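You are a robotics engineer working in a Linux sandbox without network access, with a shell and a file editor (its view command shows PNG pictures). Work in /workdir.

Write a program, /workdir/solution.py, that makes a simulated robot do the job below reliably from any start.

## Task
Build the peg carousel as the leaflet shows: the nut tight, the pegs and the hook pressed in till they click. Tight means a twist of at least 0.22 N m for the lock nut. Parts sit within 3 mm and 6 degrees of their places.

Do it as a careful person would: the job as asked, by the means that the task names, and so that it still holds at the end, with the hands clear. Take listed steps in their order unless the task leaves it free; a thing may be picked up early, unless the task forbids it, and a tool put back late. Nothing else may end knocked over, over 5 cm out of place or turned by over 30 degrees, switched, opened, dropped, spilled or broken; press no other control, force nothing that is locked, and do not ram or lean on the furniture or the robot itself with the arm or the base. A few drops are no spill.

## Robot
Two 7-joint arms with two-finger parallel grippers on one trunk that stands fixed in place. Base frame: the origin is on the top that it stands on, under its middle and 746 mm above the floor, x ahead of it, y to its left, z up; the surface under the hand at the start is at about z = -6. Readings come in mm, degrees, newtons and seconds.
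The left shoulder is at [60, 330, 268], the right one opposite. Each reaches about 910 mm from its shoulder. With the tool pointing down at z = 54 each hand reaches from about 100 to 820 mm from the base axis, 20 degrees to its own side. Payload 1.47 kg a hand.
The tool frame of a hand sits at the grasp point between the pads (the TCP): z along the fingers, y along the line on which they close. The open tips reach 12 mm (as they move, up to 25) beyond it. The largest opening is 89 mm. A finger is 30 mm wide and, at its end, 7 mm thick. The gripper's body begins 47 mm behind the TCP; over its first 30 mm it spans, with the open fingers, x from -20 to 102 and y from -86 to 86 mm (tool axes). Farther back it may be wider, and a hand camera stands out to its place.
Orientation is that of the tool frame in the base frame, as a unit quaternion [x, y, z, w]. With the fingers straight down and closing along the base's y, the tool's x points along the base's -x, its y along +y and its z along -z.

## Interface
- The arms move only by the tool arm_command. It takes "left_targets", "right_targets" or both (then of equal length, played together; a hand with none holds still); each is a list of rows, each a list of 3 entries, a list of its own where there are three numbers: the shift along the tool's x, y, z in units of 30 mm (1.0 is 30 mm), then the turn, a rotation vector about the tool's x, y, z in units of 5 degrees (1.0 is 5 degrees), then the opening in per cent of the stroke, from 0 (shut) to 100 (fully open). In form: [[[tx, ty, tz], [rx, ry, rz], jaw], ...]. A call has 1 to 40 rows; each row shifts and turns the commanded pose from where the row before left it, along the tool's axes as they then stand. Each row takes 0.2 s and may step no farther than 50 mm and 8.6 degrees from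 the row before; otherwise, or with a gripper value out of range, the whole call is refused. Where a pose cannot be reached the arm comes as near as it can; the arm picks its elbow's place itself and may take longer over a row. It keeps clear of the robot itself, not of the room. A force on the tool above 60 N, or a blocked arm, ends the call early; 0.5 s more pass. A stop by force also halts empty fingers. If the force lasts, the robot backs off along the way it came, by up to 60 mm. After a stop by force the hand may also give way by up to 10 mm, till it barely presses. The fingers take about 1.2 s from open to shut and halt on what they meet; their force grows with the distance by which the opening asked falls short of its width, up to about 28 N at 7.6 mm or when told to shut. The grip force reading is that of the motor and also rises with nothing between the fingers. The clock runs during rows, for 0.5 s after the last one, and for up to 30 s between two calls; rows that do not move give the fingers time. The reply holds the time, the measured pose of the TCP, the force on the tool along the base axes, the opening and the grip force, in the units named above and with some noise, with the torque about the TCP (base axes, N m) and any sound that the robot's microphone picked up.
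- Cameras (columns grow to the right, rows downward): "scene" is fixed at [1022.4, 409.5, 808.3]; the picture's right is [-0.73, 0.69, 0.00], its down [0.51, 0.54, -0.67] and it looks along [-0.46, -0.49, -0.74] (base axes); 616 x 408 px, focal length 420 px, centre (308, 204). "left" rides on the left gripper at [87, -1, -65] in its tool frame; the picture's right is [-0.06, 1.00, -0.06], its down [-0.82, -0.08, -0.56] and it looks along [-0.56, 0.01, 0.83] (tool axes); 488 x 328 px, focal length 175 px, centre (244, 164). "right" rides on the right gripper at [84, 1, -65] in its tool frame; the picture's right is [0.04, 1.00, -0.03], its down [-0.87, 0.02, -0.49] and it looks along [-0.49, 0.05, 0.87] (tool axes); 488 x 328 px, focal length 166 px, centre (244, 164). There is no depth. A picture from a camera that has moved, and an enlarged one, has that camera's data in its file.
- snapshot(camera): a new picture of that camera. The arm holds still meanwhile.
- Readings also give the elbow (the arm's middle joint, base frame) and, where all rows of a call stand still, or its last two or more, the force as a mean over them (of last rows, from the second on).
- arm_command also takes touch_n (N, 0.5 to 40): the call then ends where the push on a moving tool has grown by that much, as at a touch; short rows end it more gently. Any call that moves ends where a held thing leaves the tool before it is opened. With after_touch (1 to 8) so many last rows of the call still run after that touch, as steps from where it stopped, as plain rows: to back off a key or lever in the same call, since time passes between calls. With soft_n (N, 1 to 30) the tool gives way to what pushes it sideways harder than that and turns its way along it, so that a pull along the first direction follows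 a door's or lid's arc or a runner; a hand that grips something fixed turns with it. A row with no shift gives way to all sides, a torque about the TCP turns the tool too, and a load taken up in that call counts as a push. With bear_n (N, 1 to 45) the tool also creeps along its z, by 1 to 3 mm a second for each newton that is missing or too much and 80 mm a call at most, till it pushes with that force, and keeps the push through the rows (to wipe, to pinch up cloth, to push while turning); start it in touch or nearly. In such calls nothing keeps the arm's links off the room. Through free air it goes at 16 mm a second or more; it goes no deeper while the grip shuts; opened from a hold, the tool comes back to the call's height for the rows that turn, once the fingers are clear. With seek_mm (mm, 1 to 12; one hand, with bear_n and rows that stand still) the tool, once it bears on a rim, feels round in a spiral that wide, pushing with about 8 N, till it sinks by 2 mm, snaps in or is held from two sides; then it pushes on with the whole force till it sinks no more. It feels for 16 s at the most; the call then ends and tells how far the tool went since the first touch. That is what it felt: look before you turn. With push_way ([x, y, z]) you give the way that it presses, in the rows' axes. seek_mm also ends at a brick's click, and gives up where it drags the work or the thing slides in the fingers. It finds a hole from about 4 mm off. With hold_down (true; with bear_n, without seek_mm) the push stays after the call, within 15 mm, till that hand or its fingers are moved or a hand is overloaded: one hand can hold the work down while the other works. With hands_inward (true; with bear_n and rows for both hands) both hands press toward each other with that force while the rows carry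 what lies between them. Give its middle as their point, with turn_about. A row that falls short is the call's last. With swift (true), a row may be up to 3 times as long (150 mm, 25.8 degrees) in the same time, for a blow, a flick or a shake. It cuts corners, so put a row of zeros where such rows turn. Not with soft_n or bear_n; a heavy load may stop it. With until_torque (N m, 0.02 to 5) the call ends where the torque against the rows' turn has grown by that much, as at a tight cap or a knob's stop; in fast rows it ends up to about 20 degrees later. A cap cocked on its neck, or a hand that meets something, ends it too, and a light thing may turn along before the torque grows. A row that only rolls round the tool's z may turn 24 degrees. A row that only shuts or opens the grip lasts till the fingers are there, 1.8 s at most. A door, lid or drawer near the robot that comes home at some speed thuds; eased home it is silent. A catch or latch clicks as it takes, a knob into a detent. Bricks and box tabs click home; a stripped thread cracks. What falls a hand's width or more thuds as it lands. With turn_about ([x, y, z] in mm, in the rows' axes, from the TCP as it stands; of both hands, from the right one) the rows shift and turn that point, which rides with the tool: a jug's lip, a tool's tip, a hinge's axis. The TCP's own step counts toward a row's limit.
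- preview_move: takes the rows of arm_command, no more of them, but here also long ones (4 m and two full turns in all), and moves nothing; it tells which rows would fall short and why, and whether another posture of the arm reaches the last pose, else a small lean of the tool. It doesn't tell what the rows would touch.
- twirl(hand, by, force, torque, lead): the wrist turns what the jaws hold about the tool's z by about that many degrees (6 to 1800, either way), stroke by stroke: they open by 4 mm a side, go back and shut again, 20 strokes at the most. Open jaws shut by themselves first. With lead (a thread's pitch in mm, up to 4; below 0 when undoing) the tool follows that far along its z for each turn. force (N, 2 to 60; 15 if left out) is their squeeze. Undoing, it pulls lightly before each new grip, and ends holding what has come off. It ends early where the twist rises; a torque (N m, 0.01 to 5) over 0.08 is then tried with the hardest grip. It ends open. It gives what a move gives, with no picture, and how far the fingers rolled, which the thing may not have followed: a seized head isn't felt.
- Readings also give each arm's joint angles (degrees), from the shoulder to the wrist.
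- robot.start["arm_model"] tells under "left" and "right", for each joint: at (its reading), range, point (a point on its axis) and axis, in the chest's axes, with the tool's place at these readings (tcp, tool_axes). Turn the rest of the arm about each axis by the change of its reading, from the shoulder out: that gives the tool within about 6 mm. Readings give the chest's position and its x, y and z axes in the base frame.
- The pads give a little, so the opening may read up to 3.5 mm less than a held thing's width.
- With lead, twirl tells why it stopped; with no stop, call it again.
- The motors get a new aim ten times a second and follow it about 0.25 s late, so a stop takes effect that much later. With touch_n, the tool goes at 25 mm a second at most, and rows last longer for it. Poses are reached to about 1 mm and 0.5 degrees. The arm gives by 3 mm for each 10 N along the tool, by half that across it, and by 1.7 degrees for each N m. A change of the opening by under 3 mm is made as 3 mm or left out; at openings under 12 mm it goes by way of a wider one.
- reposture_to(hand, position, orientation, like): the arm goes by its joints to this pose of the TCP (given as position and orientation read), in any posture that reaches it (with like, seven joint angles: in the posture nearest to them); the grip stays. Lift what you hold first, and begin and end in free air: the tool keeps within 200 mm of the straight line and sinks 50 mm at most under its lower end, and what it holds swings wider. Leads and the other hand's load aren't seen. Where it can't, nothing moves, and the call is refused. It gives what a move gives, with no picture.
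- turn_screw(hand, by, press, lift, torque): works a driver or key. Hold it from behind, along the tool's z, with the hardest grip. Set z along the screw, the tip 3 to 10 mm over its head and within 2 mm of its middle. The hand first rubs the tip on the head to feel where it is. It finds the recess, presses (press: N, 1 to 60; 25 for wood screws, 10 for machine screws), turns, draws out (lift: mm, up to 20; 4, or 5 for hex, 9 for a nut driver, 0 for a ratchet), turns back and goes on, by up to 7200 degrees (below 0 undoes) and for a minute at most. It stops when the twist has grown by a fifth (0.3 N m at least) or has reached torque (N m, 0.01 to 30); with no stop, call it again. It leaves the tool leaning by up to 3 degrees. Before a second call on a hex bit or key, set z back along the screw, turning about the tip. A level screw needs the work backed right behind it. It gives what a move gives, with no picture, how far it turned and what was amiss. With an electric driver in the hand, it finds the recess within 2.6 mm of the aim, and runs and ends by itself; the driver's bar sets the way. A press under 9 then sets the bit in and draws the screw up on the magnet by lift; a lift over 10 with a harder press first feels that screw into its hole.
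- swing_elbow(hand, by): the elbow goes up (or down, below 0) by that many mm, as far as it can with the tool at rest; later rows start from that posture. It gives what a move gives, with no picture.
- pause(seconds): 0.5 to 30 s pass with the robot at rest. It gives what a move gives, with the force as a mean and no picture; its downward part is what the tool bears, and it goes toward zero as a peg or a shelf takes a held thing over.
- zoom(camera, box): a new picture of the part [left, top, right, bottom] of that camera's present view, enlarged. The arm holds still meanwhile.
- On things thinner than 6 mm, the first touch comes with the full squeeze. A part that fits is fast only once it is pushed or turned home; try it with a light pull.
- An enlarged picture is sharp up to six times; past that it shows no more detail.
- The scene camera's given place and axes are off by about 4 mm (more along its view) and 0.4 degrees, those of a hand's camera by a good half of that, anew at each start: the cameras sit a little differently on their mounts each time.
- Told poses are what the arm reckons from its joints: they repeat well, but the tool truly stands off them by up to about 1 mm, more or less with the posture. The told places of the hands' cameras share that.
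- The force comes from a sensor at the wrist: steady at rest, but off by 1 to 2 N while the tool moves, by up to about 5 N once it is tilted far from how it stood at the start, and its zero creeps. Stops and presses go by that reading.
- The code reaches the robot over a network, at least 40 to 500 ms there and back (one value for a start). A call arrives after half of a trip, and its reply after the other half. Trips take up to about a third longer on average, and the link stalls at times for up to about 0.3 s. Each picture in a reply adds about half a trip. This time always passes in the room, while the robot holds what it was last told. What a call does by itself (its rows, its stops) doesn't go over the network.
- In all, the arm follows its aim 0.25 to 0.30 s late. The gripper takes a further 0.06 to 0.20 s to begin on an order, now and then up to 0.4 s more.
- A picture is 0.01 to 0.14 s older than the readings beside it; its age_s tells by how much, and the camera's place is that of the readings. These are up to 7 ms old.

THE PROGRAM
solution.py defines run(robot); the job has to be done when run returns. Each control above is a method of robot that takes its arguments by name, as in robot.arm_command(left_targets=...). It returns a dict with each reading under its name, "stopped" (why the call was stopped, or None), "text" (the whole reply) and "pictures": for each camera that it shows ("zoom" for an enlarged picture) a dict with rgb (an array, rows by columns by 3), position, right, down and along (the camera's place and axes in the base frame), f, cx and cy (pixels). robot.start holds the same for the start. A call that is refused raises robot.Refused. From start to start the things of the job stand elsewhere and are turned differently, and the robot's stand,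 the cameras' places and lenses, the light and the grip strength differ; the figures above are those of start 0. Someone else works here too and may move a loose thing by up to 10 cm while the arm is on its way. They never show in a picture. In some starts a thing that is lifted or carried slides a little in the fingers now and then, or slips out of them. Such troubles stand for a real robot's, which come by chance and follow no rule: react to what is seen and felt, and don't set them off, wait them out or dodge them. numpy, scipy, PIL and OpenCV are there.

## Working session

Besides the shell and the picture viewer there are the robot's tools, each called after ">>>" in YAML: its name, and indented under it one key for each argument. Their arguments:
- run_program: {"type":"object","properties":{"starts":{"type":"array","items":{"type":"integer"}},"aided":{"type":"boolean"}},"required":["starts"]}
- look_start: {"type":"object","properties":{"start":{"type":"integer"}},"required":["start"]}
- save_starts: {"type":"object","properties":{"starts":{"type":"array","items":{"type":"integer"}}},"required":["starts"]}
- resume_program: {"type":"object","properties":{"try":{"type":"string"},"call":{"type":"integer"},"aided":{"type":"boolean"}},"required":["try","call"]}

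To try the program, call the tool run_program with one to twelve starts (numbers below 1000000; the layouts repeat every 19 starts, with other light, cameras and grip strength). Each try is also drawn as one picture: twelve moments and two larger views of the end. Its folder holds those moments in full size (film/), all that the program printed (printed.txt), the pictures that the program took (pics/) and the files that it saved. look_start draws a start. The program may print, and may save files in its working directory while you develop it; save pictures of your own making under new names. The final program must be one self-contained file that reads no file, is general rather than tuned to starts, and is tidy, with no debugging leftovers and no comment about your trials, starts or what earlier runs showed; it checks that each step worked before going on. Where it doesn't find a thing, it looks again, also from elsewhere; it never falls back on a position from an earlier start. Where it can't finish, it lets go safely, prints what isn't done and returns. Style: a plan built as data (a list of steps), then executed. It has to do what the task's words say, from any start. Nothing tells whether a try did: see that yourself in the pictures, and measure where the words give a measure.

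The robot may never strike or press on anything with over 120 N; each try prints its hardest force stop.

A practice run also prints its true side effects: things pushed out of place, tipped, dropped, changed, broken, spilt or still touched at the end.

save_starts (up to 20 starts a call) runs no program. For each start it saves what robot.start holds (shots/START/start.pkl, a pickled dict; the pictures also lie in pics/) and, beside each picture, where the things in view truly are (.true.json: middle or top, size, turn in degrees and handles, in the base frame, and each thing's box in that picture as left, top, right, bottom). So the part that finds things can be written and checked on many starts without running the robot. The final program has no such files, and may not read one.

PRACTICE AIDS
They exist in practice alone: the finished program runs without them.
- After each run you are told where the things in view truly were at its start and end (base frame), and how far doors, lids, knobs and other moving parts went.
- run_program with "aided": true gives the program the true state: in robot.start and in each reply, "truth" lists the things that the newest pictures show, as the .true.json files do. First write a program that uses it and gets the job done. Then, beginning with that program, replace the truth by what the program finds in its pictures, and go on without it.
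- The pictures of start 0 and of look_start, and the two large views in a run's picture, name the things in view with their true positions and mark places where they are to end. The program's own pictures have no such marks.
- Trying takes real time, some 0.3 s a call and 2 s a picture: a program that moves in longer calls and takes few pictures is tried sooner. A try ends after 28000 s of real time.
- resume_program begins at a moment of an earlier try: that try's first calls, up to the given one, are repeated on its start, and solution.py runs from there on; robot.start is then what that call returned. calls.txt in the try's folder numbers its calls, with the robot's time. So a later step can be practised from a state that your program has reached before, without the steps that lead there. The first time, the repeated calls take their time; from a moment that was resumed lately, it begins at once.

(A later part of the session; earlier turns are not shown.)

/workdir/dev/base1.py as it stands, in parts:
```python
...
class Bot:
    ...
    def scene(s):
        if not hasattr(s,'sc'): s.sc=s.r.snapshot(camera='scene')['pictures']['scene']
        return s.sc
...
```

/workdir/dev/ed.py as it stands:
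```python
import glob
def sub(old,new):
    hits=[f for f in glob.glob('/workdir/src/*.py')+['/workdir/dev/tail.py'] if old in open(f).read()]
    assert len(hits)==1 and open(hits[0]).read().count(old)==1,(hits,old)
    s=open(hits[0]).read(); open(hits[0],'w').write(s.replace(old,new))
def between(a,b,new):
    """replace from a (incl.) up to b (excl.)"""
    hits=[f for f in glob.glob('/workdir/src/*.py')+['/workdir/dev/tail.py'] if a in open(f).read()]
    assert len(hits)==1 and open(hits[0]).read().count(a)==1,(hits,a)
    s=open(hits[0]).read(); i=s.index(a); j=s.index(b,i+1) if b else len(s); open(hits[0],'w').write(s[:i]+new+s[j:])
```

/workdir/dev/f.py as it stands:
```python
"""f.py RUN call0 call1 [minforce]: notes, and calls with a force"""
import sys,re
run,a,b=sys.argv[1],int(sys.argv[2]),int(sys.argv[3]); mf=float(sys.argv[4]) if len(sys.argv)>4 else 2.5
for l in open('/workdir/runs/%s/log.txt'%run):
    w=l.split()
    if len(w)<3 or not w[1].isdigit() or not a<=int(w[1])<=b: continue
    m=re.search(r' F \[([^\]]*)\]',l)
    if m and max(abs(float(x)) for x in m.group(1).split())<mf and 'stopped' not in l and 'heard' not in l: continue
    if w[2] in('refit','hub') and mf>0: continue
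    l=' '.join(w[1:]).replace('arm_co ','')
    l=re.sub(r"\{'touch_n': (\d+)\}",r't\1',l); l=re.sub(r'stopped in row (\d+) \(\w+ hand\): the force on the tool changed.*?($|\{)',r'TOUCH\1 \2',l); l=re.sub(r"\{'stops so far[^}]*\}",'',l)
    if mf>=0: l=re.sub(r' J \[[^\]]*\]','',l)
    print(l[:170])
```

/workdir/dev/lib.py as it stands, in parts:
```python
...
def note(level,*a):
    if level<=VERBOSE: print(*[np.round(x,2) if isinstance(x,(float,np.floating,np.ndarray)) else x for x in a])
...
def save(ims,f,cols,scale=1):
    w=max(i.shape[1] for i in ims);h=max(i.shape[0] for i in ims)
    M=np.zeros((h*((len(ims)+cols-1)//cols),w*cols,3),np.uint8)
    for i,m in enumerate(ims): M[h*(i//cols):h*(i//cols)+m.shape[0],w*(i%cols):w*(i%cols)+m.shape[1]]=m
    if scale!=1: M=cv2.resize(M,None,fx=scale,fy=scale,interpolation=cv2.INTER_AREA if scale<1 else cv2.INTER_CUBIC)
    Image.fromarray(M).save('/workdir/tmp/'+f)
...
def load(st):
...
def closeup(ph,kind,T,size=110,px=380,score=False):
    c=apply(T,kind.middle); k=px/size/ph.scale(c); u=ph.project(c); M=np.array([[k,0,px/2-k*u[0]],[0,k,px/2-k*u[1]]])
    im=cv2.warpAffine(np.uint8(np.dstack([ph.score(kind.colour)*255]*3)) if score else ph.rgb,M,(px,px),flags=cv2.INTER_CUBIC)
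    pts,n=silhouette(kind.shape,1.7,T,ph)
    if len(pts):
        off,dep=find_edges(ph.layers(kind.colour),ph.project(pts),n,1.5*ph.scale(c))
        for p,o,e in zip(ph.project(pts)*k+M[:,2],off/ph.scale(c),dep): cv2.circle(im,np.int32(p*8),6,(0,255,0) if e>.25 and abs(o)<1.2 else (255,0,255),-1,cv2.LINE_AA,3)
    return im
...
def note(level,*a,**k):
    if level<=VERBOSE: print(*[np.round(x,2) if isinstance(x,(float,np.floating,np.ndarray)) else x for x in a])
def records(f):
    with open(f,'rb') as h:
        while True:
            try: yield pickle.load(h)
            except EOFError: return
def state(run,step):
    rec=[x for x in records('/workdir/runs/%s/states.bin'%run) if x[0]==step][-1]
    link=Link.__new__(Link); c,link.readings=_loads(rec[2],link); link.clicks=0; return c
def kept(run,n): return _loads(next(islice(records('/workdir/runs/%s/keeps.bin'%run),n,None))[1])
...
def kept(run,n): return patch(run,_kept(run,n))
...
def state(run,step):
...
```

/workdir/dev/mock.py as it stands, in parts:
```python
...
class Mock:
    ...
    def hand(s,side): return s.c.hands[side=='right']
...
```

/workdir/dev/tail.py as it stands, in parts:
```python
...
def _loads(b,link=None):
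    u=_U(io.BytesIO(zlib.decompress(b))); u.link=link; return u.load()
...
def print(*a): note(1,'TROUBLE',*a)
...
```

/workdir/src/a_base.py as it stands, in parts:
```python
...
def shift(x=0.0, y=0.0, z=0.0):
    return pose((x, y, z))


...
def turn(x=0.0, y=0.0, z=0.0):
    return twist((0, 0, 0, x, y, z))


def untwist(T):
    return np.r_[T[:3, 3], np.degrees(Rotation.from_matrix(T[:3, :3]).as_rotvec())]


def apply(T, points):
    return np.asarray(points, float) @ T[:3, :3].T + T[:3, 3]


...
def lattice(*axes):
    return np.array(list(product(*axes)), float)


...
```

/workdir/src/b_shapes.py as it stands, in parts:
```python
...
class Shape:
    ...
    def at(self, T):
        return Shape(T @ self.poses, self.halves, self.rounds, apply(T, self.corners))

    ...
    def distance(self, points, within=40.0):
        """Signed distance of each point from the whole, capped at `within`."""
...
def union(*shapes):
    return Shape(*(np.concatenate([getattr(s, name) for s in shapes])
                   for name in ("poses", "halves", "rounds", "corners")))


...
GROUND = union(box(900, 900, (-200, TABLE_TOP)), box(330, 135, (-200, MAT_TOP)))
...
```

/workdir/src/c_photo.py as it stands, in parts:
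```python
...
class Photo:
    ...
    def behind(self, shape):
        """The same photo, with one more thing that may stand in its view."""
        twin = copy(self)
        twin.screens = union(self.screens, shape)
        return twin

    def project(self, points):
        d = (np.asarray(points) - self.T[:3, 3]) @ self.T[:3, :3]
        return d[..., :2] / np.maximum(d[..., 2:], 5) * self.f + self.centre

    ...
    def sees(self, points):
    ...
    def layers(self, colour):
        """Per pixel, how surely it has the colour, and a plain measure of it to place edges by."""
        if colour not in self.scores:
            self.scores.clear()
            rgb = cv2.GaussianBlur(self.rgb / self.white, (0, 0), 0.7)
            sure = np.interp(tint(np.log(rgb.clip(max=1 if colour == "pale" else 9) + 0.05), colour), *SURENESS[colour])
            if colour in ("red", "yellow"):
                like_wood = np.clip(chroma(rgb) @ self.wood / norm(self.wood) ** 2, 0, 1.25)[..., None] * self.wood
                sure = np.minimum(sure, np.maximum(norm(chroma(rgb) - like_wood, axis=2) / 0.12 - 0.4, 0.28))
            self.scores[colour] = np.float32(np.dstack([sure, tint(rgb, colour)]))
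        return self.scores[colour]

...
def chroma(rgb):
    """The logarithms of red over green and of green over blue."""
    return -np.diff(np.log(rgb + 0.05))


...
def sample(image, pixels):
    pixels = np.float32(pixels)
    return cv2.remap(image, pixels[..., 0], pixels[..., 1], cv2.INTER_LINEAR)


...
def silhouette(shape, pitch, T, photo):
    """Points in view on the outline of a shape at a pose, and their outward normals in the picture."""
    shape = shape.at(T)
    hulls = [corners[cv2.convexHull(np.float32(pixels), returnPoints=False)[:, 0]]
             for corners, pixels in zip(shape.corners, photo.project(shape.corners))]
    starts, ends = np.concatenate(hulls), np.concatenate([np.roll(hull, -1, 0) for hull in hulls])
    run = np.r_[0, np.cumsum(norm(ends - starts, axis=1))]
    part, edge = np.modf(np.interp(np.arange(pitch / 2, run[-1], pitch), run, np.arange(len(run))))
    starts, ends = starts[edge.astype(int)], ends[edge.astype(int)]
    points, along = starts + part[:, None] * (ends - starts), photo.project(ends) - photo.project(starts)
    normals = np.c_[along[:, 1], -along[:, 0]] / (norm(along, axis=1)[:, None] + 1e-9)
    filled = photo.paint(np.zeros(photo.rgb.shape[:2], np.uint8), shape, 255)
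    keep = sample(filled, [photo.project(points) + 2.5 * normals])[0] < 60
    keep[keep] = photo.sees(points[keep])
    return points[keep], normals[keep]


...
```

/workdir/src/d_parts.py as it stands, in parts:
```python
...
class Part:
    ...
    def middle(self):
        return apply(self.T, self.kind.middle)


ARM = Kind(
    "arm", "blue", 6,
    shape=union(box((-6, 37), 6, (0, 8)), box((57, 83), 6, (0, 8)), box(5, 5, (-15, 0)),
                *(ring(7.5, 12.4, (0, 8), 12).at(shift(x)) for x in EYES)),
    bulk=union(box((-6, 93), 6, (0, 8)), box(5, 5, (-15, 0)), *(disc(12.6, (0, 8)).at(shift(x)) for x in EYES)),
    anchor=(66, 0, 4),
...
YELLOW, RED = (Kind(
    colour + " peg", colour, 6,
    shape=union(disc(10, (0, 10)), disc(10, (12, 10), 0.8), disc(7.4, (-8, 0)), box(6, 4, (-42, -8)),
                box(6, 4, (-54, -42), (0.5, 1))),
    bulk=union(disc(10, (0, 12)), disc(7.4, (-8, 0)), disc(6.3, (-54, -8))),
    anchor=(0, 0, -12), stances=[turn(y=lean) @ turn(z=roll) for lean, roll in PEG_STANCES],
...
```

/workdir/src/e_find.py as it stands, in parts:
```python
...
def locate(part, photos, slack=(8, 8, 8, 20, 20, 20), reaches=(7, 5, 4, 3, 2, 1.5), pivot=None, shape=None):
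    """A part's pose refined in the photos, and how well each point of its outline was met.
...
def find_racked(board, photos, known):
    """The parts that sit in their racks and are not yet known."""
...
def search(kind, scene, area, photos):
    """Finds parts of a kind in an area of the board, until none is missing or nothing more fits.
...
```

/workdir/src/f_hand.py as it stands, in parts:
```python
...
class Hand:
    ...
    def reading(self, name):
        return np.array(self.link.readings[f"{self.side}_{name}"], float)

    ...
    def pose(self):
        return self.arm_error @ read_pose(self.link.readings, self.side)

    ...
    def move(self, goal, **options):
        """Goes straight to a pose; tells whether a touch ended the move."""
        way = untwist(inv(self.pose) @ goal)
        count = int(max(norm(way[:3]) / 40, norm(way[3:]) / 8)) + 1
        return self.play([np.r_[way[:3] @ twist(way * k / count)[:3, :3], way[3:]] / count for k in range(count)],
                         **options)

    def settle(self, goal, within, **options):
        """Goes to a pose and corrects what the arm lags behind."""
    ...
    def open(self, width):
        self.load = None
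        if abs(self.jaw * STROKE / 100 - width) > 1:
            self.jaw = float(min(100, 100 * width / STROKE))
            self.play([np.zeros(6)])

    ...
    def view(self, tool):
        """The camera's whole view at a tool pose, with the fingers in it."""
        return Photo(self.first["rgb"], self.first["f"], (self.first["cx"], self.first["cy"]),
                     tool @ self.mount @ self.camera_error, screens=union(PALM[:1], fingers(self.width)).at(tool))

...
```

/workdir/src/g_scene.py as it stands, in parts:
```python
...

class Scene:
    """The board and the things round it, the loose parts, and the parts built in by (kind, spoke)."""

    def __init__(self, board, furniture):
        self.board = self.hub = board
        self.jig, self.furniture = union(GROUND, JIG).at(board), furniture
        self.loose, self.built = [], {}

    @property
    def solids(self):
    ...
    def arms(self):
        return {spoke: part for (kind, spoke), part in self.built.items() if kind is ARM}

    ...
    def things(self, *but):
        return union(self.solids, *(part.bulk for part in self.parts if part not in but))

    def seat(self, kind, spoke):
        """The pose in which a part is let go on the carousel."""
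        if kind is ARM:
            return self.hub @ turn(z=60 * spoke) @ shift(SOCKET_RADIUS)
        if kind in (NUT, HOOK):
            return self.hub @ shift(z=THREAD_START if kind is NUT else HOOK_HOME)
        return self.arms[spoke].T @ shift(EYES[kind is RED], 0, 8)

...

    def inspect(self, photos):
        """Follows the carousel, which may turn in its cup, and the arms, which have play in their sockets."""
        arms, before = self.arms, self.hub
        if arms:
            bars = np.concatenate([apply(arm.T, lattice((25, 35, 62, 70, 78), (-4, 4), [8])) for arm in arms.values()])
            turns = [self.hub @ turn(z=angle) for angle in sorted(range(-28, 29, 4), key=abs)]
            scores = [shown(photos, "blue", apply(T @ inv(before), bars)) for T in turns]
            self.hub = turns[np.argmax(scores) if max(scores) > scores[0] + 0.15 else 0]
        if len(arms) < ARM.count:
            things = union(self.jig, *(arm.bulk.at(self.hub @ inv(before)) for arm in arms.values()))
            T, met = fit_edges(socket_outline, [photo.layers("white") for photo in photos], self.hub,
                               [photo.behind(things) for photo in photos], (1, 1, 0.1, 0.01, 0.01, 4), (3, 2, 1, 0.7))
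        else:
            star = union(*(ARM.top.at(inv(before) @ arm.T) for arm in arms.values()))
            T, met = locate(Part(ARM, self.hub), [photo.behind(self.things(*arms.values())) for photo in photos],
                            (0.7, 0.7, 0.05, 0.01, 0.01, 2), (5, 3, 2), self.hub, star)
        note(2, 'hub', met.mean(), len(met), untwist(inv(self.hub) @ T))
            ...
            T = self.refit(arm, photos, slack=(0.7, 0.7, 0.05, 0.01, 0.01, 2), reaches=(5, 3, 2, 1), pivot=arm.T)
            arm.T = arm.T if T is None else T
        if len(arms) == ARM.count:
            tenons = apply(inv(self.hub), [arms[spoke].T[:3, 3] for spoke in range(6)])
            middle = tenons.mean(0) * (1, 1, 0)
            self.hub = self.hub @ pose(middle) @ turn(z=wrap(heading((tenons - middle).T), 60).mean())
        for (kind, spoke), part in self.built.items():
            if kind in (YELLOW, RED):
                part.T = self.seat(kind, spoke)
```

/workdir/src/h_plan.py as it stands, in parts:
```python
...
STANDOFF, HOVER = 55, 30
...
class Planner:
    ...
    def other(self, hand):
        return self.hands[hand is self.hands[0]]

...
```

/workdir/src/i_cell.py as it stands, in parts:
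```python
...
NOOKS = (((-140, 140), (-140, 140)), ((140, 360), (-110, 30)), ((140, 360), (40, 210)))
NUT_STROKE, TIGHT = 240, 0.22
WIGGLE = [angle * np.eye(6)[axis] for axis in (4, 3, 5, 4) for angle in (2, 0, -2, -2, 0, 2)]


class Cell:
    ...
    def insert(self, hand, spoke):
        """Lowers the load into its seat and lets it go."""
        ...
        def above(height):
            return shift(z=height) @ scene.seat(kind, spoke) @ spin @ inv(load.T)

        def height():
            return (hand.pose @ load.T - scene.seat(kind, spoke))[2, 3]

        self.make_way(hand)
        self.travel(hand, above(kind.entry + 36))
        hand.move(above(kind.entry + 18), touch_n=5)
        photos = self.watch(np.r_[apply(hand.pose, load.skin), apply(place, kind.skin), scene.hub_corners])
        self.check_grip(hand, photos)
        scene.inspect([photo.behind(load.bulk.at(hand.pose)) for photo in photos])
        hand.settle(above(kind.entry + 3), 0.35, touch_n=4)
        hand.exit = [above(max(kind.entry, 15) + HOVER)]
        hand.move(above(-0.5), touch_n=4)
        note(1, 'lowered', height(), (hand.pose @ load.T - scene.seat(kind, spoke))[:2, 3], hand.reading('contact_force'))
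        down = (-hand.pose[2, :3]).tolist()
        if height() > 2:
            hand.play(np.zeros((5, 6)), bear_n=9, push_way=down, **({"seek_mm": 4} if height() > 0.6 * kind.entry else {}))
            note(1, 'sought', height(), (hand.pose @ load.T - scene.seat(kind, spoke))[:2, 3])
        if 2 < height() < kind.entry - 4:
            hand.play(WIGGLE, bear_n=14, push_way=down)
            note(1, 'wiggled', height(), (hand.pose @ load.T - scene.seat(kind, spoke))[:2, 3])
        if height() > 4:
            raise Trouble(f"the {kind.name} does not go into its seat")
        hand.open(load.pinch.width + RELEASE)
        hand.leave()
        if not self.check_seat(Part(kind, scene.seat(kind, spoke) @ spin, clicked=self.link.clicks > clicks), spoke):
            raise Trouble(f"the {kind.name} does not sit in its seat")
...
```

View /workdir/tmp/a.png

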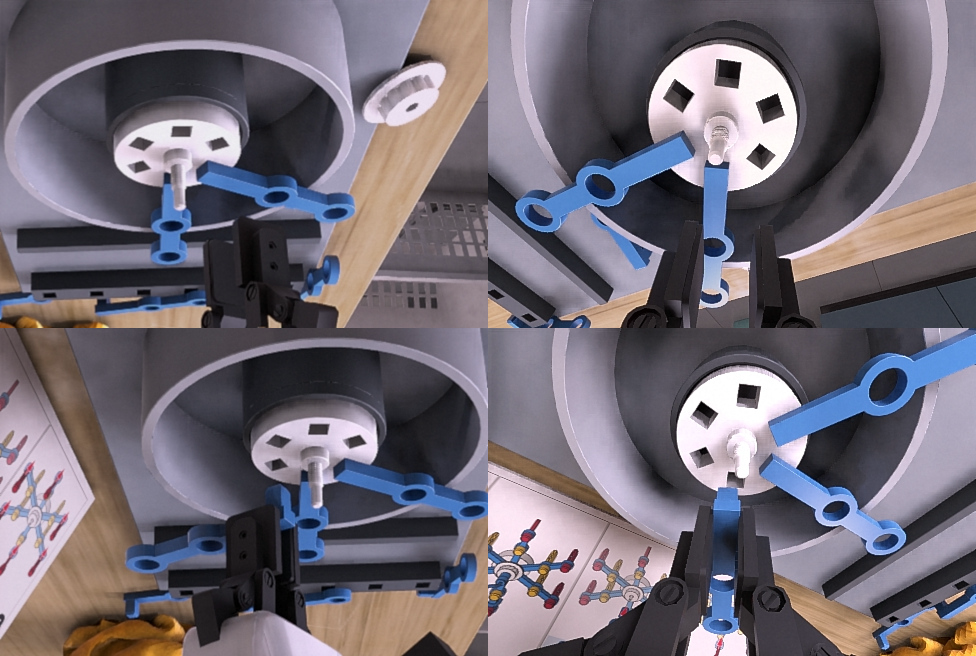

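```bash
cd /workdir && export OMP_NUM_THREADS=1 OPENBLAS_NUM_THREADS=1 && python - <<'E'
import sys; sys.path.insert(0,'dev')
from ed import *
between('''    def inspect(self, photos):''','''        if len(arms) < ARM.count:''','''    def spot_carousel(self, photos):
        """The hub's rough pose, by the colours at points on its top, off its top and on the arms."""
        def around(*spots):
            return np.concatenate([apply(turn(z=60 * k), spots) for k in range(6)])

        probes = [("white", around((27, 15.5, 0), (29.5, 11.5, 0), (29.5, -11.5, 0)), 1),
                  ("white", around((38, 22, 0), (27, 0, 0), (22, 2.5, 0), (22, -2.5, 0)), -1)]
        probes += [("blue", apply(inv(self.hub) @ arm.T, lattice((12, 25, 65, 78), (-3.5, 3.5), [8])), 0.7)
                   for arm in self.arms.values()]
        poses, others, score, most = self.hub @ NUDGES, self.things(*self.arms.values()), np.zeros(len(NUDGES)), 20
        for (colour, points, weight), photo in product(probes, photos):
            for point in points[photo.behind(others).sees(apply(self.hub, points))]:
                score += weight * sample(photo.score(colour), [photo.project(poses[:, :3] @ np.r_[point, 1])])[0]
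                most += max(weight, 0)
        return poses[score.argmax() if score.max() > score[0] + 0.15 * most else 0]

    def follow_board(self):
        """The hub has little play in its cup: where it has gone farther, the board has slid, with all on it."""
        drift = (self.hub - self.board)[:3, 3]
        if norm(drift) > 2.5:
            note(1, 'BOARD MOVED', drift)
            for part in self.loose:
                if GROUND[1:].at(self.board).distance(part.middle * (1, 1, 0) - (0, 0, 50)) < 0:
                    part.T = pose(drift) @ part.T
            self.board, self.jig = pose(drift) @ self.board, self.jig.at(pose(drift))

    def inspect(self, photos):
        """Follows the carousel, which may turn in its cup, and the arms, which have play in their sockets."""
        arms, before, self.hub = self.arms, self.hub, self.spot_carousel(photos)
''')
sub('''                part.T = self.seat(kind, spoke)
''','''                part.T = self.seat(kind, spoke)
        self.follow_board()
''')
sub('''
class Scene:''','''
NUDGES = np.array([shift(x, y) @ turn(z=yaw) for x, y, yaw
                   in sorted(lattice(range(-20, 21, 2), range(-20, 21, 2), range(-27, 28, 3)), key=norm)])


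class Scene:''')
between('''        hand.settle(above(kind.entry + 3), 0.35, touch_n=4)''','''        down = (-hand.pose''','''        hand.exit = [above(max(kind.entry, 15) + HOVER)]
        for aside in TAPS:
            hand.settle(aside @ above(kind.entry + 3), 0.35, touch_n=4)
            hand.move(aside @ above(-0.5), touch_n=4)
            note(1, 'lowered', height(), (hand.pose @ load.T - scene.seat(kind, spoke))[:2, 3], hand.reading('contact_force'))
            if height() < 0.6 * kind.entry:
                break
''')
sub('''NUT_STROKE, TIGHT = 240, 0.22
''','''NUT_STROKE, TIGHT = 240, 0.22
TAPS = [shift(x, y) for x, y in ((0, 0), (1.1, 0), (-0.6, 1), (-0.6, -1), (0.6, 1), (-1.1, 0), (0.6, -1), (0, 0))]
''')
sub('{"seek_mm": 4}','{"seek_mm": 3}')
E
cat > tmp/in1.py <<'E'
import sys; sys.path.insert(0,'/workdir/dev')
import lib
from lib import *
import re
rng=np.random.default_rng(0)
for run in sys.argv[1:]:
    L=open('/workdir/runs/%s/log.txt'%run).read(); o=[]
    for step in (4,5,6,8,9,12,18,30,37):
        m=re.search(r'#(\d+)\n[^#]*==== STEP %d '%step,L)
        if not m: continue
        c=state(run,step); sc=c.scene; x=kept(run,int(m[1]))
        if len(x)!=4 or len(x[3])!=2: continue
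        photos=x[3]
        for p,h in zip(photos,c.hands): p.screens=union(h.view(h.pose).screens,c.planner.other(h).shape)
        H=sc.hub; stay=norm(untwist(inv(H)@sc.spot_carousel(photos)))
        sc.inspect(photos); e0=untwist(inv(H)@sc.hub); H=sc.hub
        D=H@shift(*rng.uniform(-12,12,2))@turn(z=rng.uniform(-20,20))@inv(H)
        sc.hub=D@H; d=pose((sc.hub-H)[:3,3]); sc.board=d@sc.board; sc.jig=sc.jig.at(d)
        for p in sc.built.values(): p.T=D@p.T
        t=time.time(); sc.inspect(photos); t=time.time()-t; e=untwist(inv(H)@sc.hub)
        o.append('%d:%s%.1f/%.1f>%.1f/%.1f'%(step,'JUMP' if stay>.01 else '',norm(e0[:2]),abs(e0[5]),norm(e[:2]),abs(e[5])))
    print(run,' '.join(o),'%.1fs'%t,flush=True)
E
python tmp/in1.py 025_start63 025_start57 025_start64 025_start73 020_start40 020_start44 020_start50
```

```text
025_start63 4:0.2/0.0>0.2/0.0 5:JUMP7.9/3.8>0.2/0.0 6:JUMP4.9/2.5>1.7/0.1 0.2s
025_start57 4:0.2/0.0>0.5/0.1 5:0.2/0.1>0.4/0.2 6:0.1/0.0>0.3/0.3 8:0.3/0.5>2.4/4.3 9:0.1/0.3>0.1/0.1 12:0.4/1.0>0.2/0.5 18:0.1/0.0>0.8/0.0 30:0.0/0.0>1.1/0.1 37:0.2/0.1>0.6/0.0 0.3s
025_start64 4:0.2/0.0>0.3/0.0 5:0.3/0.2>0.5/0.1 6:0.1/0.1>1.2/0.0 8:0.1/0.1>0.8/0.4 9:0.2/0.1>0.4/0.1 12:0.3/0.2>0.6/0.2 18:0.1/0.0>0.5/0.1 30:0.0/0.0>0.5/0.2 37:0.4/0.0>0.4/0.0 0.4s
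025_start73 4:0.1/0.0>0.5/0.0 5:0.1/0.0>0.6/0.2 6:0.1/0.0>1.1/0.7 8:0.1/0.2>1.5/1.7 9:0.2/0.1>0.2/0.1 12:0.7/0.9>0.6/0.5 18:0.3/0.1>0.3/0.0 30:0.5/0.1>0.8/0.2 37:0.0/0.1>0.4/0.1 0.3s
020_start40 4:0.2/0.0>0.1/0.1 5:0.1/0.0>0.1/0.0 6:0.5/0.0>1.0/0.2 8:0.1/0.3>0.7/0.1 9:0.1/0.2>0.4/0.2 12:0.6/1.2>1.1/0.7 18:0.1/0.0>0.5/0.0 30:0.1/0.0>1.0/0.0 37:0.1/0.1>0.5/0.0 0.3s
020_start44 4:0.2/0.0>0.2/0.0 5:0.3/0.1>0.2/0.1 6:0.2/0.0>0.3/0.1 8:0.1/0.1>0.4/0.2 9:0.1/0.1>0.8/0.1 12:0.7/1.1>0.4/0.7 18:0.2/0.0>0.5/0.0 30:0.0/0.1>0.3/0.1 37:0.1/0.2>0.8/0.0 0.4s
020_start50 4:0.0/0.0>0.3/0.0 5:0.3/0.1>0.5/0.1 6:0.0/0.0>0.2/0.1 8:0.3/0.3>1.8/1.7 9:0.2/0.2>0.8/0.3 12:0.5/1.1>0.2/0.6 18:0.1/0.0>0.5/0.0 30:0.1/0.0>0.3/0.1 37:0.2/0.1>0.5/0.1 0.3s
```

```bash
cd /workdir; grep -E "STEP 1[2-8]|TROUBLE|take |handover|refit yellow|try yellow|rake" runs/025_start58/log.txt | awk '$2>330 && $2<800' | cut -c6-150 | sed 's/  */ /g' | head -75
```

```text
 394 ==== STEP 12 set in yellow peg 1 t 602.50
 399 refit yellow peg 0.96 257 [0.14 -0.32 0.00 -0.38 -0.20 0.18] #125
 399 take yellow peg [153.6 89.4 -51.3] left cost 2.86 w 66 82 tilt 5.02 2 1 truth [-0.22 0.13 -0.77]
 402 refit yellow peg 0.97 120 [-0.00 -0.01 -0.06 0.06 0.00 -0.01] #126
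 405 TROUBLE set in yellow peg 1: the yellow peg has to be taken anew
 418 refit yellow peg 0.95 248 [0.93 1.55 -1.51 -7.92 -5.08 105.3] #127
 418 take yellow peg [-128.6 100.4 -51.5] right cost 0.60 w 8 24 tilt 4.19 2 1 truth [-0.11 -0.07 -0.55]
 421 refit yellow peg 0.85 143 [-0.03 0.06 -0.29 -0.32 -0.03 0.02] #128
 425 handover [-160.0 -90.0 20.0] [-0.28 0.77 -0.58] [0.80 -0.14 -0.58] 0.88
 432 refit yellow peg 0.96 176 [0.07 0.08 -0.49 -0.21 -1.16 1.49] #129
 445 refit yellow peg 0.91 247 [-0.65 -0.07 0.28 -0.23 -0.12 1.57] #130
 454 refit yellow peg 0.91 145 [0.45 0.04 0.54 0.37 0.32 120.0] #137
 454 ==== STEP 13 set in yellow peg 2 t 708.90
 454 take yellow peg [200.1 -34.0 -21.0] left cost 1.85 w 20 36 tilt 0.00 2 1 truth [-0.45 -0.94 -0.08]
 457 refit yellow peg 0.92 71 [-0.12 -0.07 -0.00 0.00 -0.00 -0.02] #144
 465 refit yellow peg 0.92 238 [0.10 0.10 0.69 0.05 0.66 90.4] #145
 474 refit yellow peg 0.94 145 [-0.05 0.12 1.56 0.02 -0.15 90.0] #152
 474 ==== STEP 14 set in yellow peg 3 t 740.90
 474 take yellow peg [200.0 104.1 -21.0] left cost 2.06 w 20 36 tilt 0.00 2 1 truth [-0.14 0.00 -0.07]
 477 refit yellow peg 1.00 71 [-0.23 0.24 -0.00 -0.00 -0.00 -0.04] #159
 484 refit yellow peg 0.84 225 [0.93 -1.39 1.57 0.69 0.08 31.8] #160
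 496 refit yellow peg 0.97 145 [-2.06 -1.43 0.38 -1.67 -2.03 150.1] #167
 496 ==== STEP 15 set in yellow peg 4 t 780.70
 496 take yellow peg [296.0 58.1 -21.0] left cost 1.89 w 20 36 tilt 0.00 2 1 truth [-0.00 -0.40 -0.07]
 499 refit yellow peg 1.00 71 [-0.21 0.34 -0.00 -0.00 0.00 150.0] #174
 504 TROUBLE set in yellow peg 4: the yellow peg slipped out of the fingers
 507 refit yellow peg 0.06 144 [0.21 0.35 -2.00 -0.17 0.26 90.0] #175
 516 try yellow peg 0.28 [133.0 -104.0 44.0] 14 0.32 214
 516 try yellow peg 0.22 [100.0 -101.0 47.0] 16 0.24 188
 516 try yellow peg 0.19 [133.0 -119.0 23.0] 16 0.15 170
 516 try yellow peg 0.18 [-26.0 -140.0 -55.0] 10 0.22 259
 524 refit yellow peg 0.93 476 [-0.07 -0.03 0.13 0.37 0.04 175.0] #178
 524 try yellow peg 0.23 [182.0 -110.0 8.00] 14 0.10 180
 524 try yellow peg 0.22 [353.0 -59.0 -70.0] 0 0.00 1
 524 try yellow peg 0.21 [338.0 -80.0 -67.0] 4 0.20 287
 524 try yellow peg 0.19 [143.0 -101.0 26.0] 12 0.55 52
 534 try yellow peg 0.29 [269.0 145.0 -70.0] 0 0.00 1
 534 try yellow peg 0.25 [296.0 166.0 -64.0] 3 0.21 534
 534 try yellow peg 0.24 [335.0 100.0 -70.0] 0 0.00 1
 534 try yellow peg 0.24 [155.0 145.0 -70.0] 0 0.00 1
 534 take yellow peg [295.6 58.1 -21.0] left cost 2.01 w 20 36 tilt 0.00 2 1 truth [0.12 -0.02 -0.06]
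 537 refit yellow peg 1.00 72 [0.42 0.34 -0.00 -0.00 0.00 -0.03] #186
 545 refit yellow peg 0.90 198 [0.25 -0.57 0.63 0.17 -0.59 151.7] #187
 554 refit yellow peg 0.93 145 [-0.15 0.06 1.46 0.03 -0.45 -0.06] #194
 554 ==== STEP 16 set in yellow peg 5 t 876.80
 559 refit yellow peg 0.94 213 [-0.09 0.05 -0.01 -1.22 0.43 166.5] #201
 563 take red peg [187.6 -67.6 -51.7] left cost 5.11 w 66 82 tilt 11.52 2 1 truth [10.3 40.8 -0.31]
 572 TROUBLE set in yellow peg 5: the fingers shut to 31 mm on the red peg, not 66 mm
 579 refit yellow peg 0.92 211 [0.32 -0.24 -0.12 0.33 -0.09 167.6] #204
 583 take red peg [177.0 -64.6 -55.4] left cost 4.25 w 8 24 tilt 0.00 2 1 truth [15.0 50.7 3.33]
 599 TROUBLE set in yellow peg 5: a red peg lay in the way of the yellow peg
 604 refit yellow peg 0.94 251 [-0.01 -0.08 -0.06 0.23 0.39 -1.00] #207
 604 take yellow peg [230.6 -70.6 -51.8] left cost 1.92 w 8 16 tilt 5.32 2 3 truth [0.53 -1.16 -0.24]
 607 refit yellow peg 0.97 141 [0.05 0.15 0.38 0.25 -0.02 -0.02] #208
 613 handover [160.0 -90.0 70.0] [-0.15 -0.37 -0.92] [0.83 0.46 -0.32] 0.88
 618 refit yellow peg 0.91 182 [-0.29 0.19 -0.58 0.08 -0.43 -2.01] #209
 631 refit yellow peg 0.75 251 [1.13 -0.00 -0.36 0.18 0.96 -2.06] #210
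 642 refit yellow peg 0.88 145 [-2.09 0.90 0.19 -0.86 -1.57 30.0] #217
 642 ==== STEP 17 set in yellow peg 6 t 1020.40
 652 try yellow peg 0.21 [136.0 -131.0 41.0] 14 0.80 59
 652 try yellow peg 0.18 [-95.0 -137.0 23.0] 16 0.20 158
 652 try yellow peg 0.17 [-26.0 -140.0 -55.0] 8 0.20 318
 652 try yellow peg 0.18 [109.0 -131.0 47.0] 12 0.30 129
 660 try yellow peg 0.22 [173.0 -110.0 32.0] 16 0.34 89
 660 try yellow peg 0.21 [350.0 -59.0 -70.0] 3 0.26 350
 660 try yellow peg 0.20 [341.0 -86.0 -58.0] 7 0.27 345
 660 try yellow peg 0.19 [200.0 -110.0 26.0] 14 0.10 282
 670 try yellow peg 0.28 [269.0 151.0 -64.0] 0 0.00 1
 670 try yellow peg 0.25 [296.0 169.0 -64.0] 3 0.24 535
 670 try yellow peg 0.24 [149.0 145.0 -70.0] 0 0.00 1
 670 try yellow peg 0.24 [338.0 100.0 -70.0] 0 0.00 1
 690 try yellow peg 0.59 [309.0 -157.0 -70.0] 6 0.52 534
 690 try yellow peg 0.52 [318.0 -139.0 -55.0] 2 0.31 567
 690 try yellow peg 0.51 [333.0 -169.0 -70.0] 0 0.00 1
 690 try yellow peg 0.44 [69.0 146.0 -67.0] 4 0.29 433
```

```bash
cd /workdir && export OMP_NUM_THREADS=1 OPENBLAS_NUM_THREADS=1 && grep -E "survey|TROUBLE|refit yellow|try yellow peg 0.[4-9]" runs/025_start58/log.txt | awk '$2<70 || ($2>680 && $2<860)' | cut -c6-150 | sed 's/  */ /g' | head -32; cat tmp/y5.py; python dev/f.py 025_start58 499 505 0
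```

```text
 65 survey ((-30, 420), (-205, 240)) #0
 65 try yellow peg 0.82 [156.0 80.0 -52.0] 6 0.89 417
 65 try yellow peg 0.61 [309.0 -160.0 -70.0] 4 0.56 533
 65 try yellow peg 0.53 [333.0 -169.0 -70.0] 0 0.00 1
 65 try yellow peg 0.51 [228.0 -76.0 -37.0] 6 0.88 177
 65 try yellow peg 0.50 [318.0 -142.0 -55.0] 11 0.39 554
 65 try yellow peg 0.48 [48.0 149.0 -67.0] 4 0.32 485
 65 survey ((-460, 30), (-205, 240)) #2
 65 try yellow peg 0.45 [-460.0 65.0 -70.0] 0 0.00 1
 690 survey ((-30, 420), (-205, 240)) #239
 690 try yellow peg 0.59 [309.0 -157.0 -70.0] 6 0.52 534
 690 try yellow peg 0.52 [318.0 -139.0 -55.0] 2 0.31 567
 690 try yellow peg 0.51 [333.0 -169.0 -70.0] 0 0.00 1
 690 try yellow peg 0.44 [69.0 146.0 -67.0] 4 0.29 433
 712 survey ((-460, 30), (-205, 240)) #241
 712 try yellow peg 0.66 [-460.0 68.0 -70.0] 0 0.00 1
 712 try yellow peg 0.45 [-433.0 65.0 -67.0] 0 0.00 1
 712 TROUBLE set in yellow peg 6: no yellow peg is to be seen
 721 survey ((-140, 140), (-140, 140)) #243
 729 survey ((140, 360), (-110, 30)) #246
 739 survey ((140, 360), (40, 210)) #250
 759 survey ((-30, 420), (-205, 240)) #257
 759 try yellow peg 0.61 [312.0 -160.0 -70.0] 5 0.55 532
 759 try yellow peg 0.51 [321.0 -139.0 -55.0] 3 0.31 571
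 759 try yellow peg 0.50 [336.0 -169.0 -70.0] 0 0.00 1
 759 try yellow peg 0.44 [69.0 146.0 -67.0] 2 0.28 453
 780 survey ((-460, 30), (-205, 240)) #259
 780 try yellow peg 0.58 [-457.0 68.0 -70.0] 0 0.00 1
 780 TROUBLE set in yellow peg 6: no yellow peg is to be seen
 789 survey ((-140, 140), (-140, 140)) #261
 793 refit yellow peg 0.11 242 [0.86 3.83 -3.58 2.36 -0.20 29.3] #262
 801 survey ((np.float64(3.3798650781794777), np.float64(283.3798650781795)), array([-205. , 3.45322574])) #264
import sys; sys.path.insert(0,'/workdir/dev')
from lib import *
area,photos,sc=kept(sys.argv[1],int(sys.argv[2]))
save([p.rgb for p in photos],'a.png',2,.7)
499 refit yellow peg 1.00 71 [-0.21 0.34 -0.00 -0.00 0.00 150.0] #174
500 l 2 t5 [552.9 303.9 90.0] F [0.50 -0.10 0.40] Tz 0.01 w 36.10
501 l 1 t5 [552.8 303.9 89.9] F [0.30 -0.40 0.30] Tz 0.01 w 36.10
502 l 1 t5 [552.9 303.5 90.8] F [0.40 -0.20 0.60] Tz 0.00 w 36.10
503 l 1 [553.0 303.5 90.9] F [0.20 -0.60 0.30] Tz 0.00 w 19.10
504 l 2 t14 [552.2 303.2 124.7] F [0.00 -0.40 0.60] Tz 0.01 w 0.00 stopped in row 1 (left hand): the held thing left the tool; the commanded pose is now the measured one
504 TROUBLE set in yellow peg 4: the yellow peg slipped out of the fingers
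505 repost l 0 [625.9 295.9 323.3] F [-0.10 0.40 0.30] Tz 0.01 w 0.00
```

```bash
cd /workdir && export OMP_NUM_THREADS=1 OPENBLAS_NUM_THREADS=1 && cat > tmp/y6.py <<'E'
import sys; sys.path.insert(0,'/workdir/dev')
import lib
from lib import *
area,photos,sc=kept('025_start58',0)
best=None
for yaw in range(0,360,20):
    T=sc.board@shift(312,-157,-63)@turn(z=yaw)@turn(y=94)@shift(z=12)
    T,met=locate(Part(YELLOW,T),photos)
    if best is None or met.mean()>best[0]: best=(met.mean(),T)
print(best[0],apply(inv(sc.board)@best[1],YELLOW.middle),photos[0].wood,photos[0].white)
T=best[1]
for p in photos:
    c=p.at(p.rgb,apply(T,[(0,0,5),(0,0,-4),(4,0,-20)])+(0,0,5)); print(c.tolist(),chroma(c/p.white).round(2).tolist())
    c=p.at(p.rgb,apply(sc.board,[(270,-150,-72),(300,-180,-72),(350,-170,-72)])); print('   wood',c.tolist(),chroma(c/p.white).round(2).tolist())
save([closeup(p,YELLOW,T,130,300) for p in photos]+[closeup(p,YELLOW,T,130,300,True) for p in photos],'a.png',4)
E
python tmp/y6.py
```

```text
0.49520237163703823 [ 305.22 -160.22  -64.89] [0.   0.36] [258.31 226.   189.54]
[[254, 255, 195], [254, 255, 169], [253, 255, 130]] [[-0.12999999523162842, 0.09000000357627869], [-0.12999999523162842, 0.2199999988079071], [-0.14000000059604645, 0.4699999988079071]]
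   wood [[255, 244, 150], [255, 255, 151], [254, 250, 148]] [[-0.09000000357627869, 0.28999999165534973], [-0.12999999523162842, 0.33000001311302185], [-0.10999999940395355, 0.33000001311302185]]
[[251, 221, 71], [252, 221, 75], [168, 124, 54]] [[-0.009999999776482582, 0.8799999952316284], [-0.0, 0.8399999737739563], [0.1599999964237213, 0.5799999833106995]]
   wood [[253, 254, 233], [255, 255, 229], [255, 255, 167]] [[-0.12999999523162842, -0.09000000357627869], [-0.12999999523162842, -0.07000000029802322], [-0.12999999523162842, 0.23999999463558197]]
[[255, 255, 160], [255, 252, 136], [253, 254, 140]] [[-0.12999999523162842, 0.2800000011920929], [-0.11999999731779099, 0.41999998688697815], [-0.12999999523162842, 0.4000000059604645]]
   wood [[255, 236, 149], [255, 249, 152], [254, 237, 144]] [[-0.05000000074505806, 0.27000001072883606], [-0.10000000149011612, 0.30000001192092896], [-0.05999999865889549, 0.3100000023841858]]
[[246, 198, 75], [250, 213, 106], [135, 93, 11]] [[0.07999999821186066, 0.7300000190734863], [0.029999999329447746, 0.49000000953674316], [0.2199999988079071, 1.4500000476837158]]
   wood [[255, 249, 134], [225, 162, 53]] [[-0.10000000149011612, 0.41999998688697815], [0.18000000715255737, 0.8399999737739563]]
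```

View /workdir/tmp/a.png

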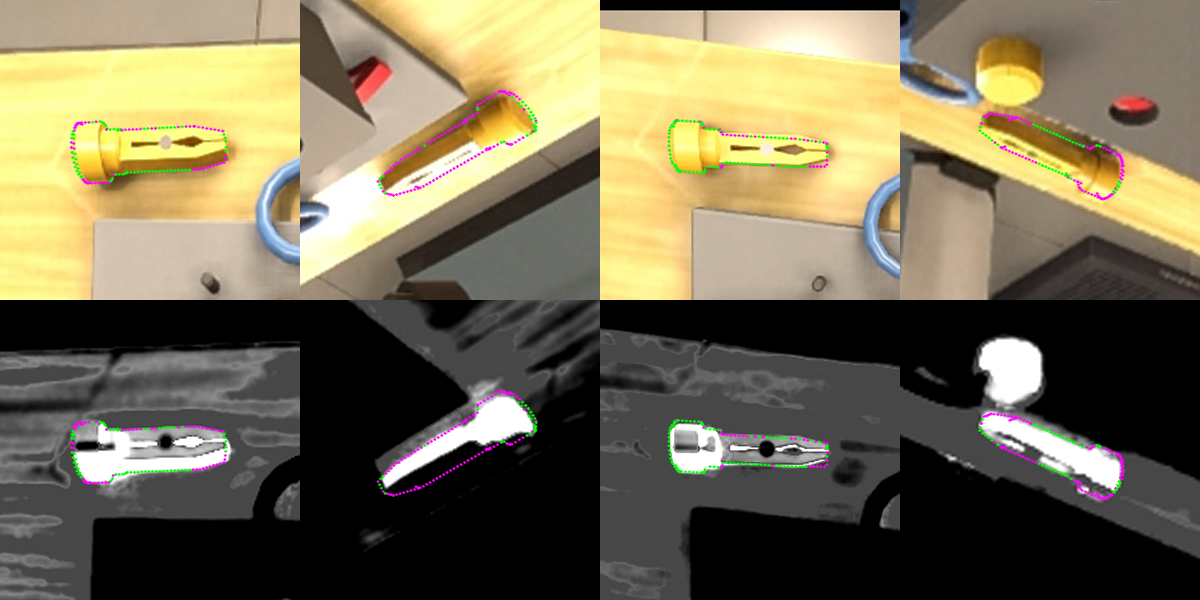

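```bash
cd /workdir && export OMP_NUM_THREADS=1 OPENBLAS_NUM_THREADS=1 && python - <<'E'
import re,glob,numpy as np
for kind in ('yellow peg','red peg','arm','hook','lock nut'):
    R=[]
    for f in glob.glob('runs/02[05]*/log.txt')+glob.glob('runs/019*/log.txt'):
        for m in re.finditer(r' (\d+) +try %s (\S+) \[(.*?)\] \d+ (\S+) (\d+)'%kind,open(f).read()):
            R.append((float(m[4]),int(m[5]),float(m[2]),m[3],f[5:-8],m[1]))
    R=[r for r in R if r[1]>60]
    print(kind,np.histogram([r[0] for r in R],np.arange(0.2,1.01,.05))[0])
    for r in sorted(R):
        if .43<r[0]<.68 and r[4]!='025_start58': print('   ',r)
E
grep -E "refit yellow|try yellow peg 0.[4-9].. .3[01]" runs/025_start58/log.txt | awk '$2>800' | cut -c6-150 | sed 's/  */ /g' | head -20
```

```text
yellow peg [38 44 31  9  8  6 10  6  1  6  5 12 16 19  8  1]
    (0.47, 452, 0.7, '328.9 -32.4 2.00', '019_start6', '433')
    (0.48, 281, 0.41, '328.9 63.6 -4.00', '019_start6', '433')
    (0.5, 339, 0.36, '296.0 -68.0 -10.0', '019_start6', '452')
    (0.51, 253, 0.41, '308.0 -47.0 -25.0', '019_start6', '452')
    (0.52, 399, 0.34, '298.9 -23.4 29.0', '019_start6', '433')
    (0.55, 301, 0.62, '301.9 -32.4 5.00', '019_start6', '433')
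    (0.67, 204, 0.53, '311.0 -41.0 2.00', '019_start6', '452')
red peg [ 2  0  0  0  0  0  0  1  0  0  1  3 11 29 19  8]
    (0.59, 123, 0.23, '246.0 -58.0 -22.0', '020_start44', '65')
arm [20 22 27 10 10  0  0  0  0  1  2 15 27 59 10  0]
    (0.44, 678, 0.22, '390.0 -196.0 29.0', '020_start42', '65')
    (0.44, 678, 0.24, '348.0 -193.0 38.0', '020_start42', '65')
    (0.44, 731, 0.16, '-12.0 167.0 20.0', '020_start44', '329')
    (0.44, 756, 0.18, '15.0 176.0 29.0', '020_start44', '329')
    (0.65, 979, 0.58, '-346.0 101.0 -55.0', '020_start44', '65')
hook [ 6  0  1  0  0  0  0  0  0  0  6  1  1 30  6  0]
lock nut [23 14  8  3  2  0  0  0  0  0  0  0  3 13 14  3]
 804 refit yellow peg 0.00 145 [-0.00 0.00 -0.00 0.00 -0.00 0.00] #265
 952 refit yellow peg 0.11 247 [0.87 2.73 -0.97 0.97 -0.40 2.69] #304
 963 refit yellow peg 0.00 145 [-0.00 0.00 -0.00 0.00 -0.00 0.00] #307
1111 refit yellow peg 0.14 255 [0.75 3.83 -2.73 -0.39 -1.03 67.3] #346
1122 refit yellow peg 0.00 145 [-0.00 0.00 -0.00 0.00 -0.00 0.00] #349
1270 refit yellow peg 0.00 250 [0.00 0.00 -0.00 0.00 0.00 0.00] #388
```

```bash
cd /workdir && export OMP_NUM_THREADS=1 OPENBLAS_NUM_THREADS=1 && python - <<'E'
import sys; sys.path.insert(0,'dev')
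from ed import *
sub('''    keep[keep] = photo.sees(points[keep])
''','''    glare = sample(photo.rgb, [photo.project(points) + side * normals for side in (-3, 3)])[..., 1].min(0) > 228
    keep &= ~glare | (np.arange(len(points)) % 4 == 0)   # where both sides are burnt out, the outline counts less
    keep[keep] = photo.sees(points[keep])
''')
E
cat > tmp/y7.py <<'E'
import sys; sys.path.insert(0,'/workdir/dev')
import lib
from lib import *
lib.VERBOSE=2
for n in (0,239,257):
    area,photos,sc=kept('025_start58',n)
    sc.loose+=find_racked(sc.board,photos,sc.parts)
    f=search(YELLOW,sc,area,photos)
    for p in f: print('FOUND',apply(p.T,(0,0,-21)),p.T[:3,2])
T=max(f,key=lambda p:p.middle[0]).T
save([closeup(p,YELLOW,T,110,300) for p in photos],'a.png',4)
E
python tmp/y7.py
```

```text
try yellow peg 0.82 [156.  80. -52.] 6 0.88 417
try yellow peg 0.63 [ 312. -160.  -70.] 3 0.58 463
try yellow peg 0.53 [ 318. -139.  -55.] 4 0.35 495
try yellow peg 0.51 [228. -76. -34.] 8 0.89 177
try yellow peg 0.51 [ 336. -169.  -67.] 0 0.0 1
try yellow peg 0.47 [ 48. 149. -67.] 4 0.33 477
FOUND [499.15 168.26  11.21] [ 1.   -0.04  0.06]
FOUND [669.44 217.96   9.46] [-0.99 -0.04  0.11]
try yellow peg 0.59 [ 309. -157.  -70.] 9 0.58 470
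try yellow peg 0.52 [ 318. -139.  -55.] 2 0.28 492
try yellow peg 0.5 [ 333. -169.  -67.] 0 0.0 1
try yellow peg 0.44 [ 69. 146. -70.] 5 0.31 456
try yellow peg 0.62 [ 312. -160.  -70.] 5 0.57 497
try yellow peg 0.51 [ 321. -139.  -55.] 2 0.3 535
try yellow peg 0.5 [ 336. -169.  -70.] 0 0.0 1
try yellow peg 0.44 [ 69. 146. -70.] 5 0.3 437Traceback (most recent call last):
  File "/workdir/tmp/y7.py", line 10, in <module>
    T=max(f,key=lambda p:p.middle[0]).T
      ~~~^^^^^^^^^^^^^^^^^^^^^^^^^^^^
ValueError: max() iterable argument is empty
```

View /workdir/tmp/a.png

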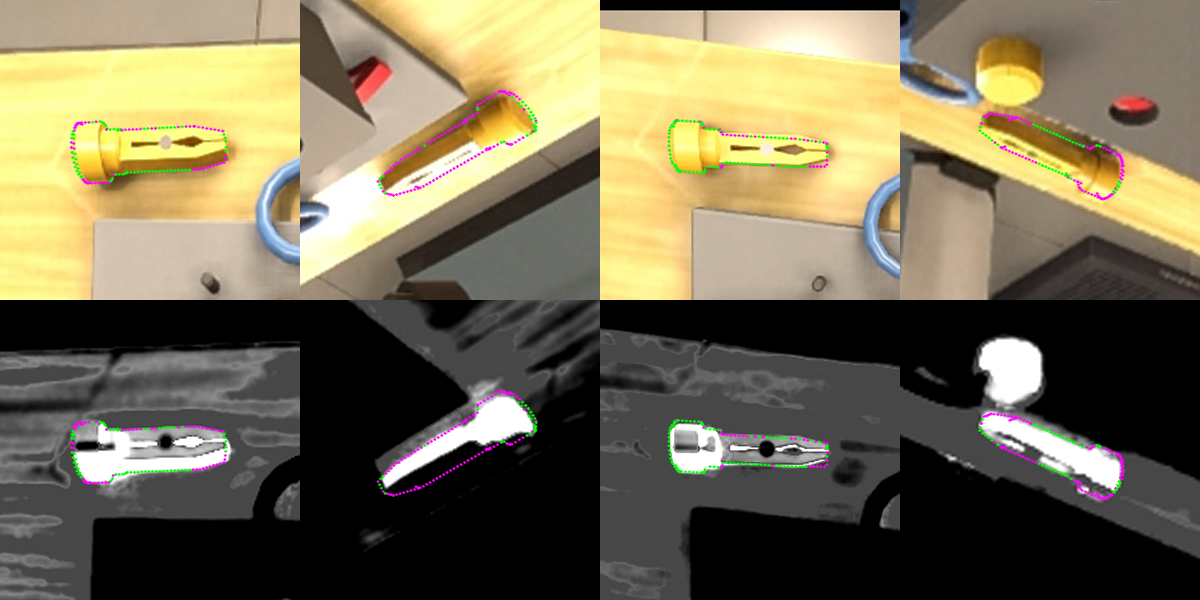

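```bash
cd /workdir && export OMP_NUM_THREADS=1 OPENBLAS_NUM_THREADS=1 && cat > tmp/y8.py <<'E'
import sys; sys.path.insert(0,'/workdir/dev')
import lib,re
from lib import *
cases=[]
for f in sorted(glob.glob('/workdir/runs/02[05]*/log.txt')+glob.glob('/workdir/runs/019*/log.txt')):
    run=f.split('/')[-2]
    want={int(m[2]):np.array(m[3].split(),float) for m in re.finditer(r'refit yellow peg (\S+) .*#(\d+)\n.*take yellow peg.*truth \[(.*)\]',open(f).read())}
    if not want: continue
    for n,(name,b) in enumerate(records('/workdir/runs/%s/keeps.bin'%run)):
        if n in want:
            kind,T0,T,photos=lib._loads(b); cases.append((run,n,b,apply(T,(0,0,-21))+want[n]))
pickle.dump(cases,open('/workdir/tmp/ycases.pkl','wb')); print(len(cases))
E
python tmp/y8.py
cat > tmp/y9.py <<'E'
import sys; sys.path.insert(0,'/workdir/dev')
import lib
from lib import *
R=[]
for run,n,b,true in pickle.load(open('/workdir/tmp/ycases.pkl','rb')):
    kind,T0,T,photos=lib._loads(b)
    T,met=max((locate(Part(kind,T0@turn(z=s)),photos) for s in range(0,180,30)),key=lambda f:f[1].mean())
    R.append((met.mean(),norm(apply(T,(0,0,-21))-true)))
R=np.array(R); R=R[R[:,1]<9]; print('met',np.percentile(R[:,0],(0,10,25,50)).round(2),'err',np.percentile(R[:,1],(50,75,90,100)).round(2))
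lib.note=lambda l,*a,**k: print('%.2f/%.2f'%(a[2],a[5]),end=' ')
for n in (0,239,257):
    area,photos,sc=kept('025_start58',n)
    sc.loose+=find_racked(sc.board,photos,sc.parts)
    f=search(YELLOW,sc,area,photos)
    print([apply(p.T,(0,0,-21)).round(1).tolist() for p in f if p.T[0,3]>700])
E
python tmp/y9.py
python - <<'E'
import sys; sys.path.insert(0,'dev')
from ed import *
sub('''            self.scores[colour] = np.float32(''','''            if colour == "yellow":
                rgb[..., 2] *= np.exp(self.wood[1])
            self.scores[colour] = np.float32(''')
E
python tmp/y9.py
```

```text
67
met [0.7  0.89 0.92 0.95] err [0.83 1.08 1.4  3.26]
0.82/0.88 0.63/0.58 0.53/0.35 0.51/0.89 0.51/0.00 0.47/0.33 []
0.59/0.58 0.52/0.28 0.50/0.00 0.44/0.31 []
0.62/0.57 0.51/0.30 0.50/0.00 0.44/0.30 []
met [0.66 0.9  0.92 0.95] err [0.82 1.07 1.37 4.21]
0.82/0.88 0.63/0.64 0.51/0.86 [[770.3, 276.9, -3.0]]
0.59/0.62 [[769.6, 277.1, -2.4]]
0.62/0.62 [[769.3, 277.0, -1.8]]
```

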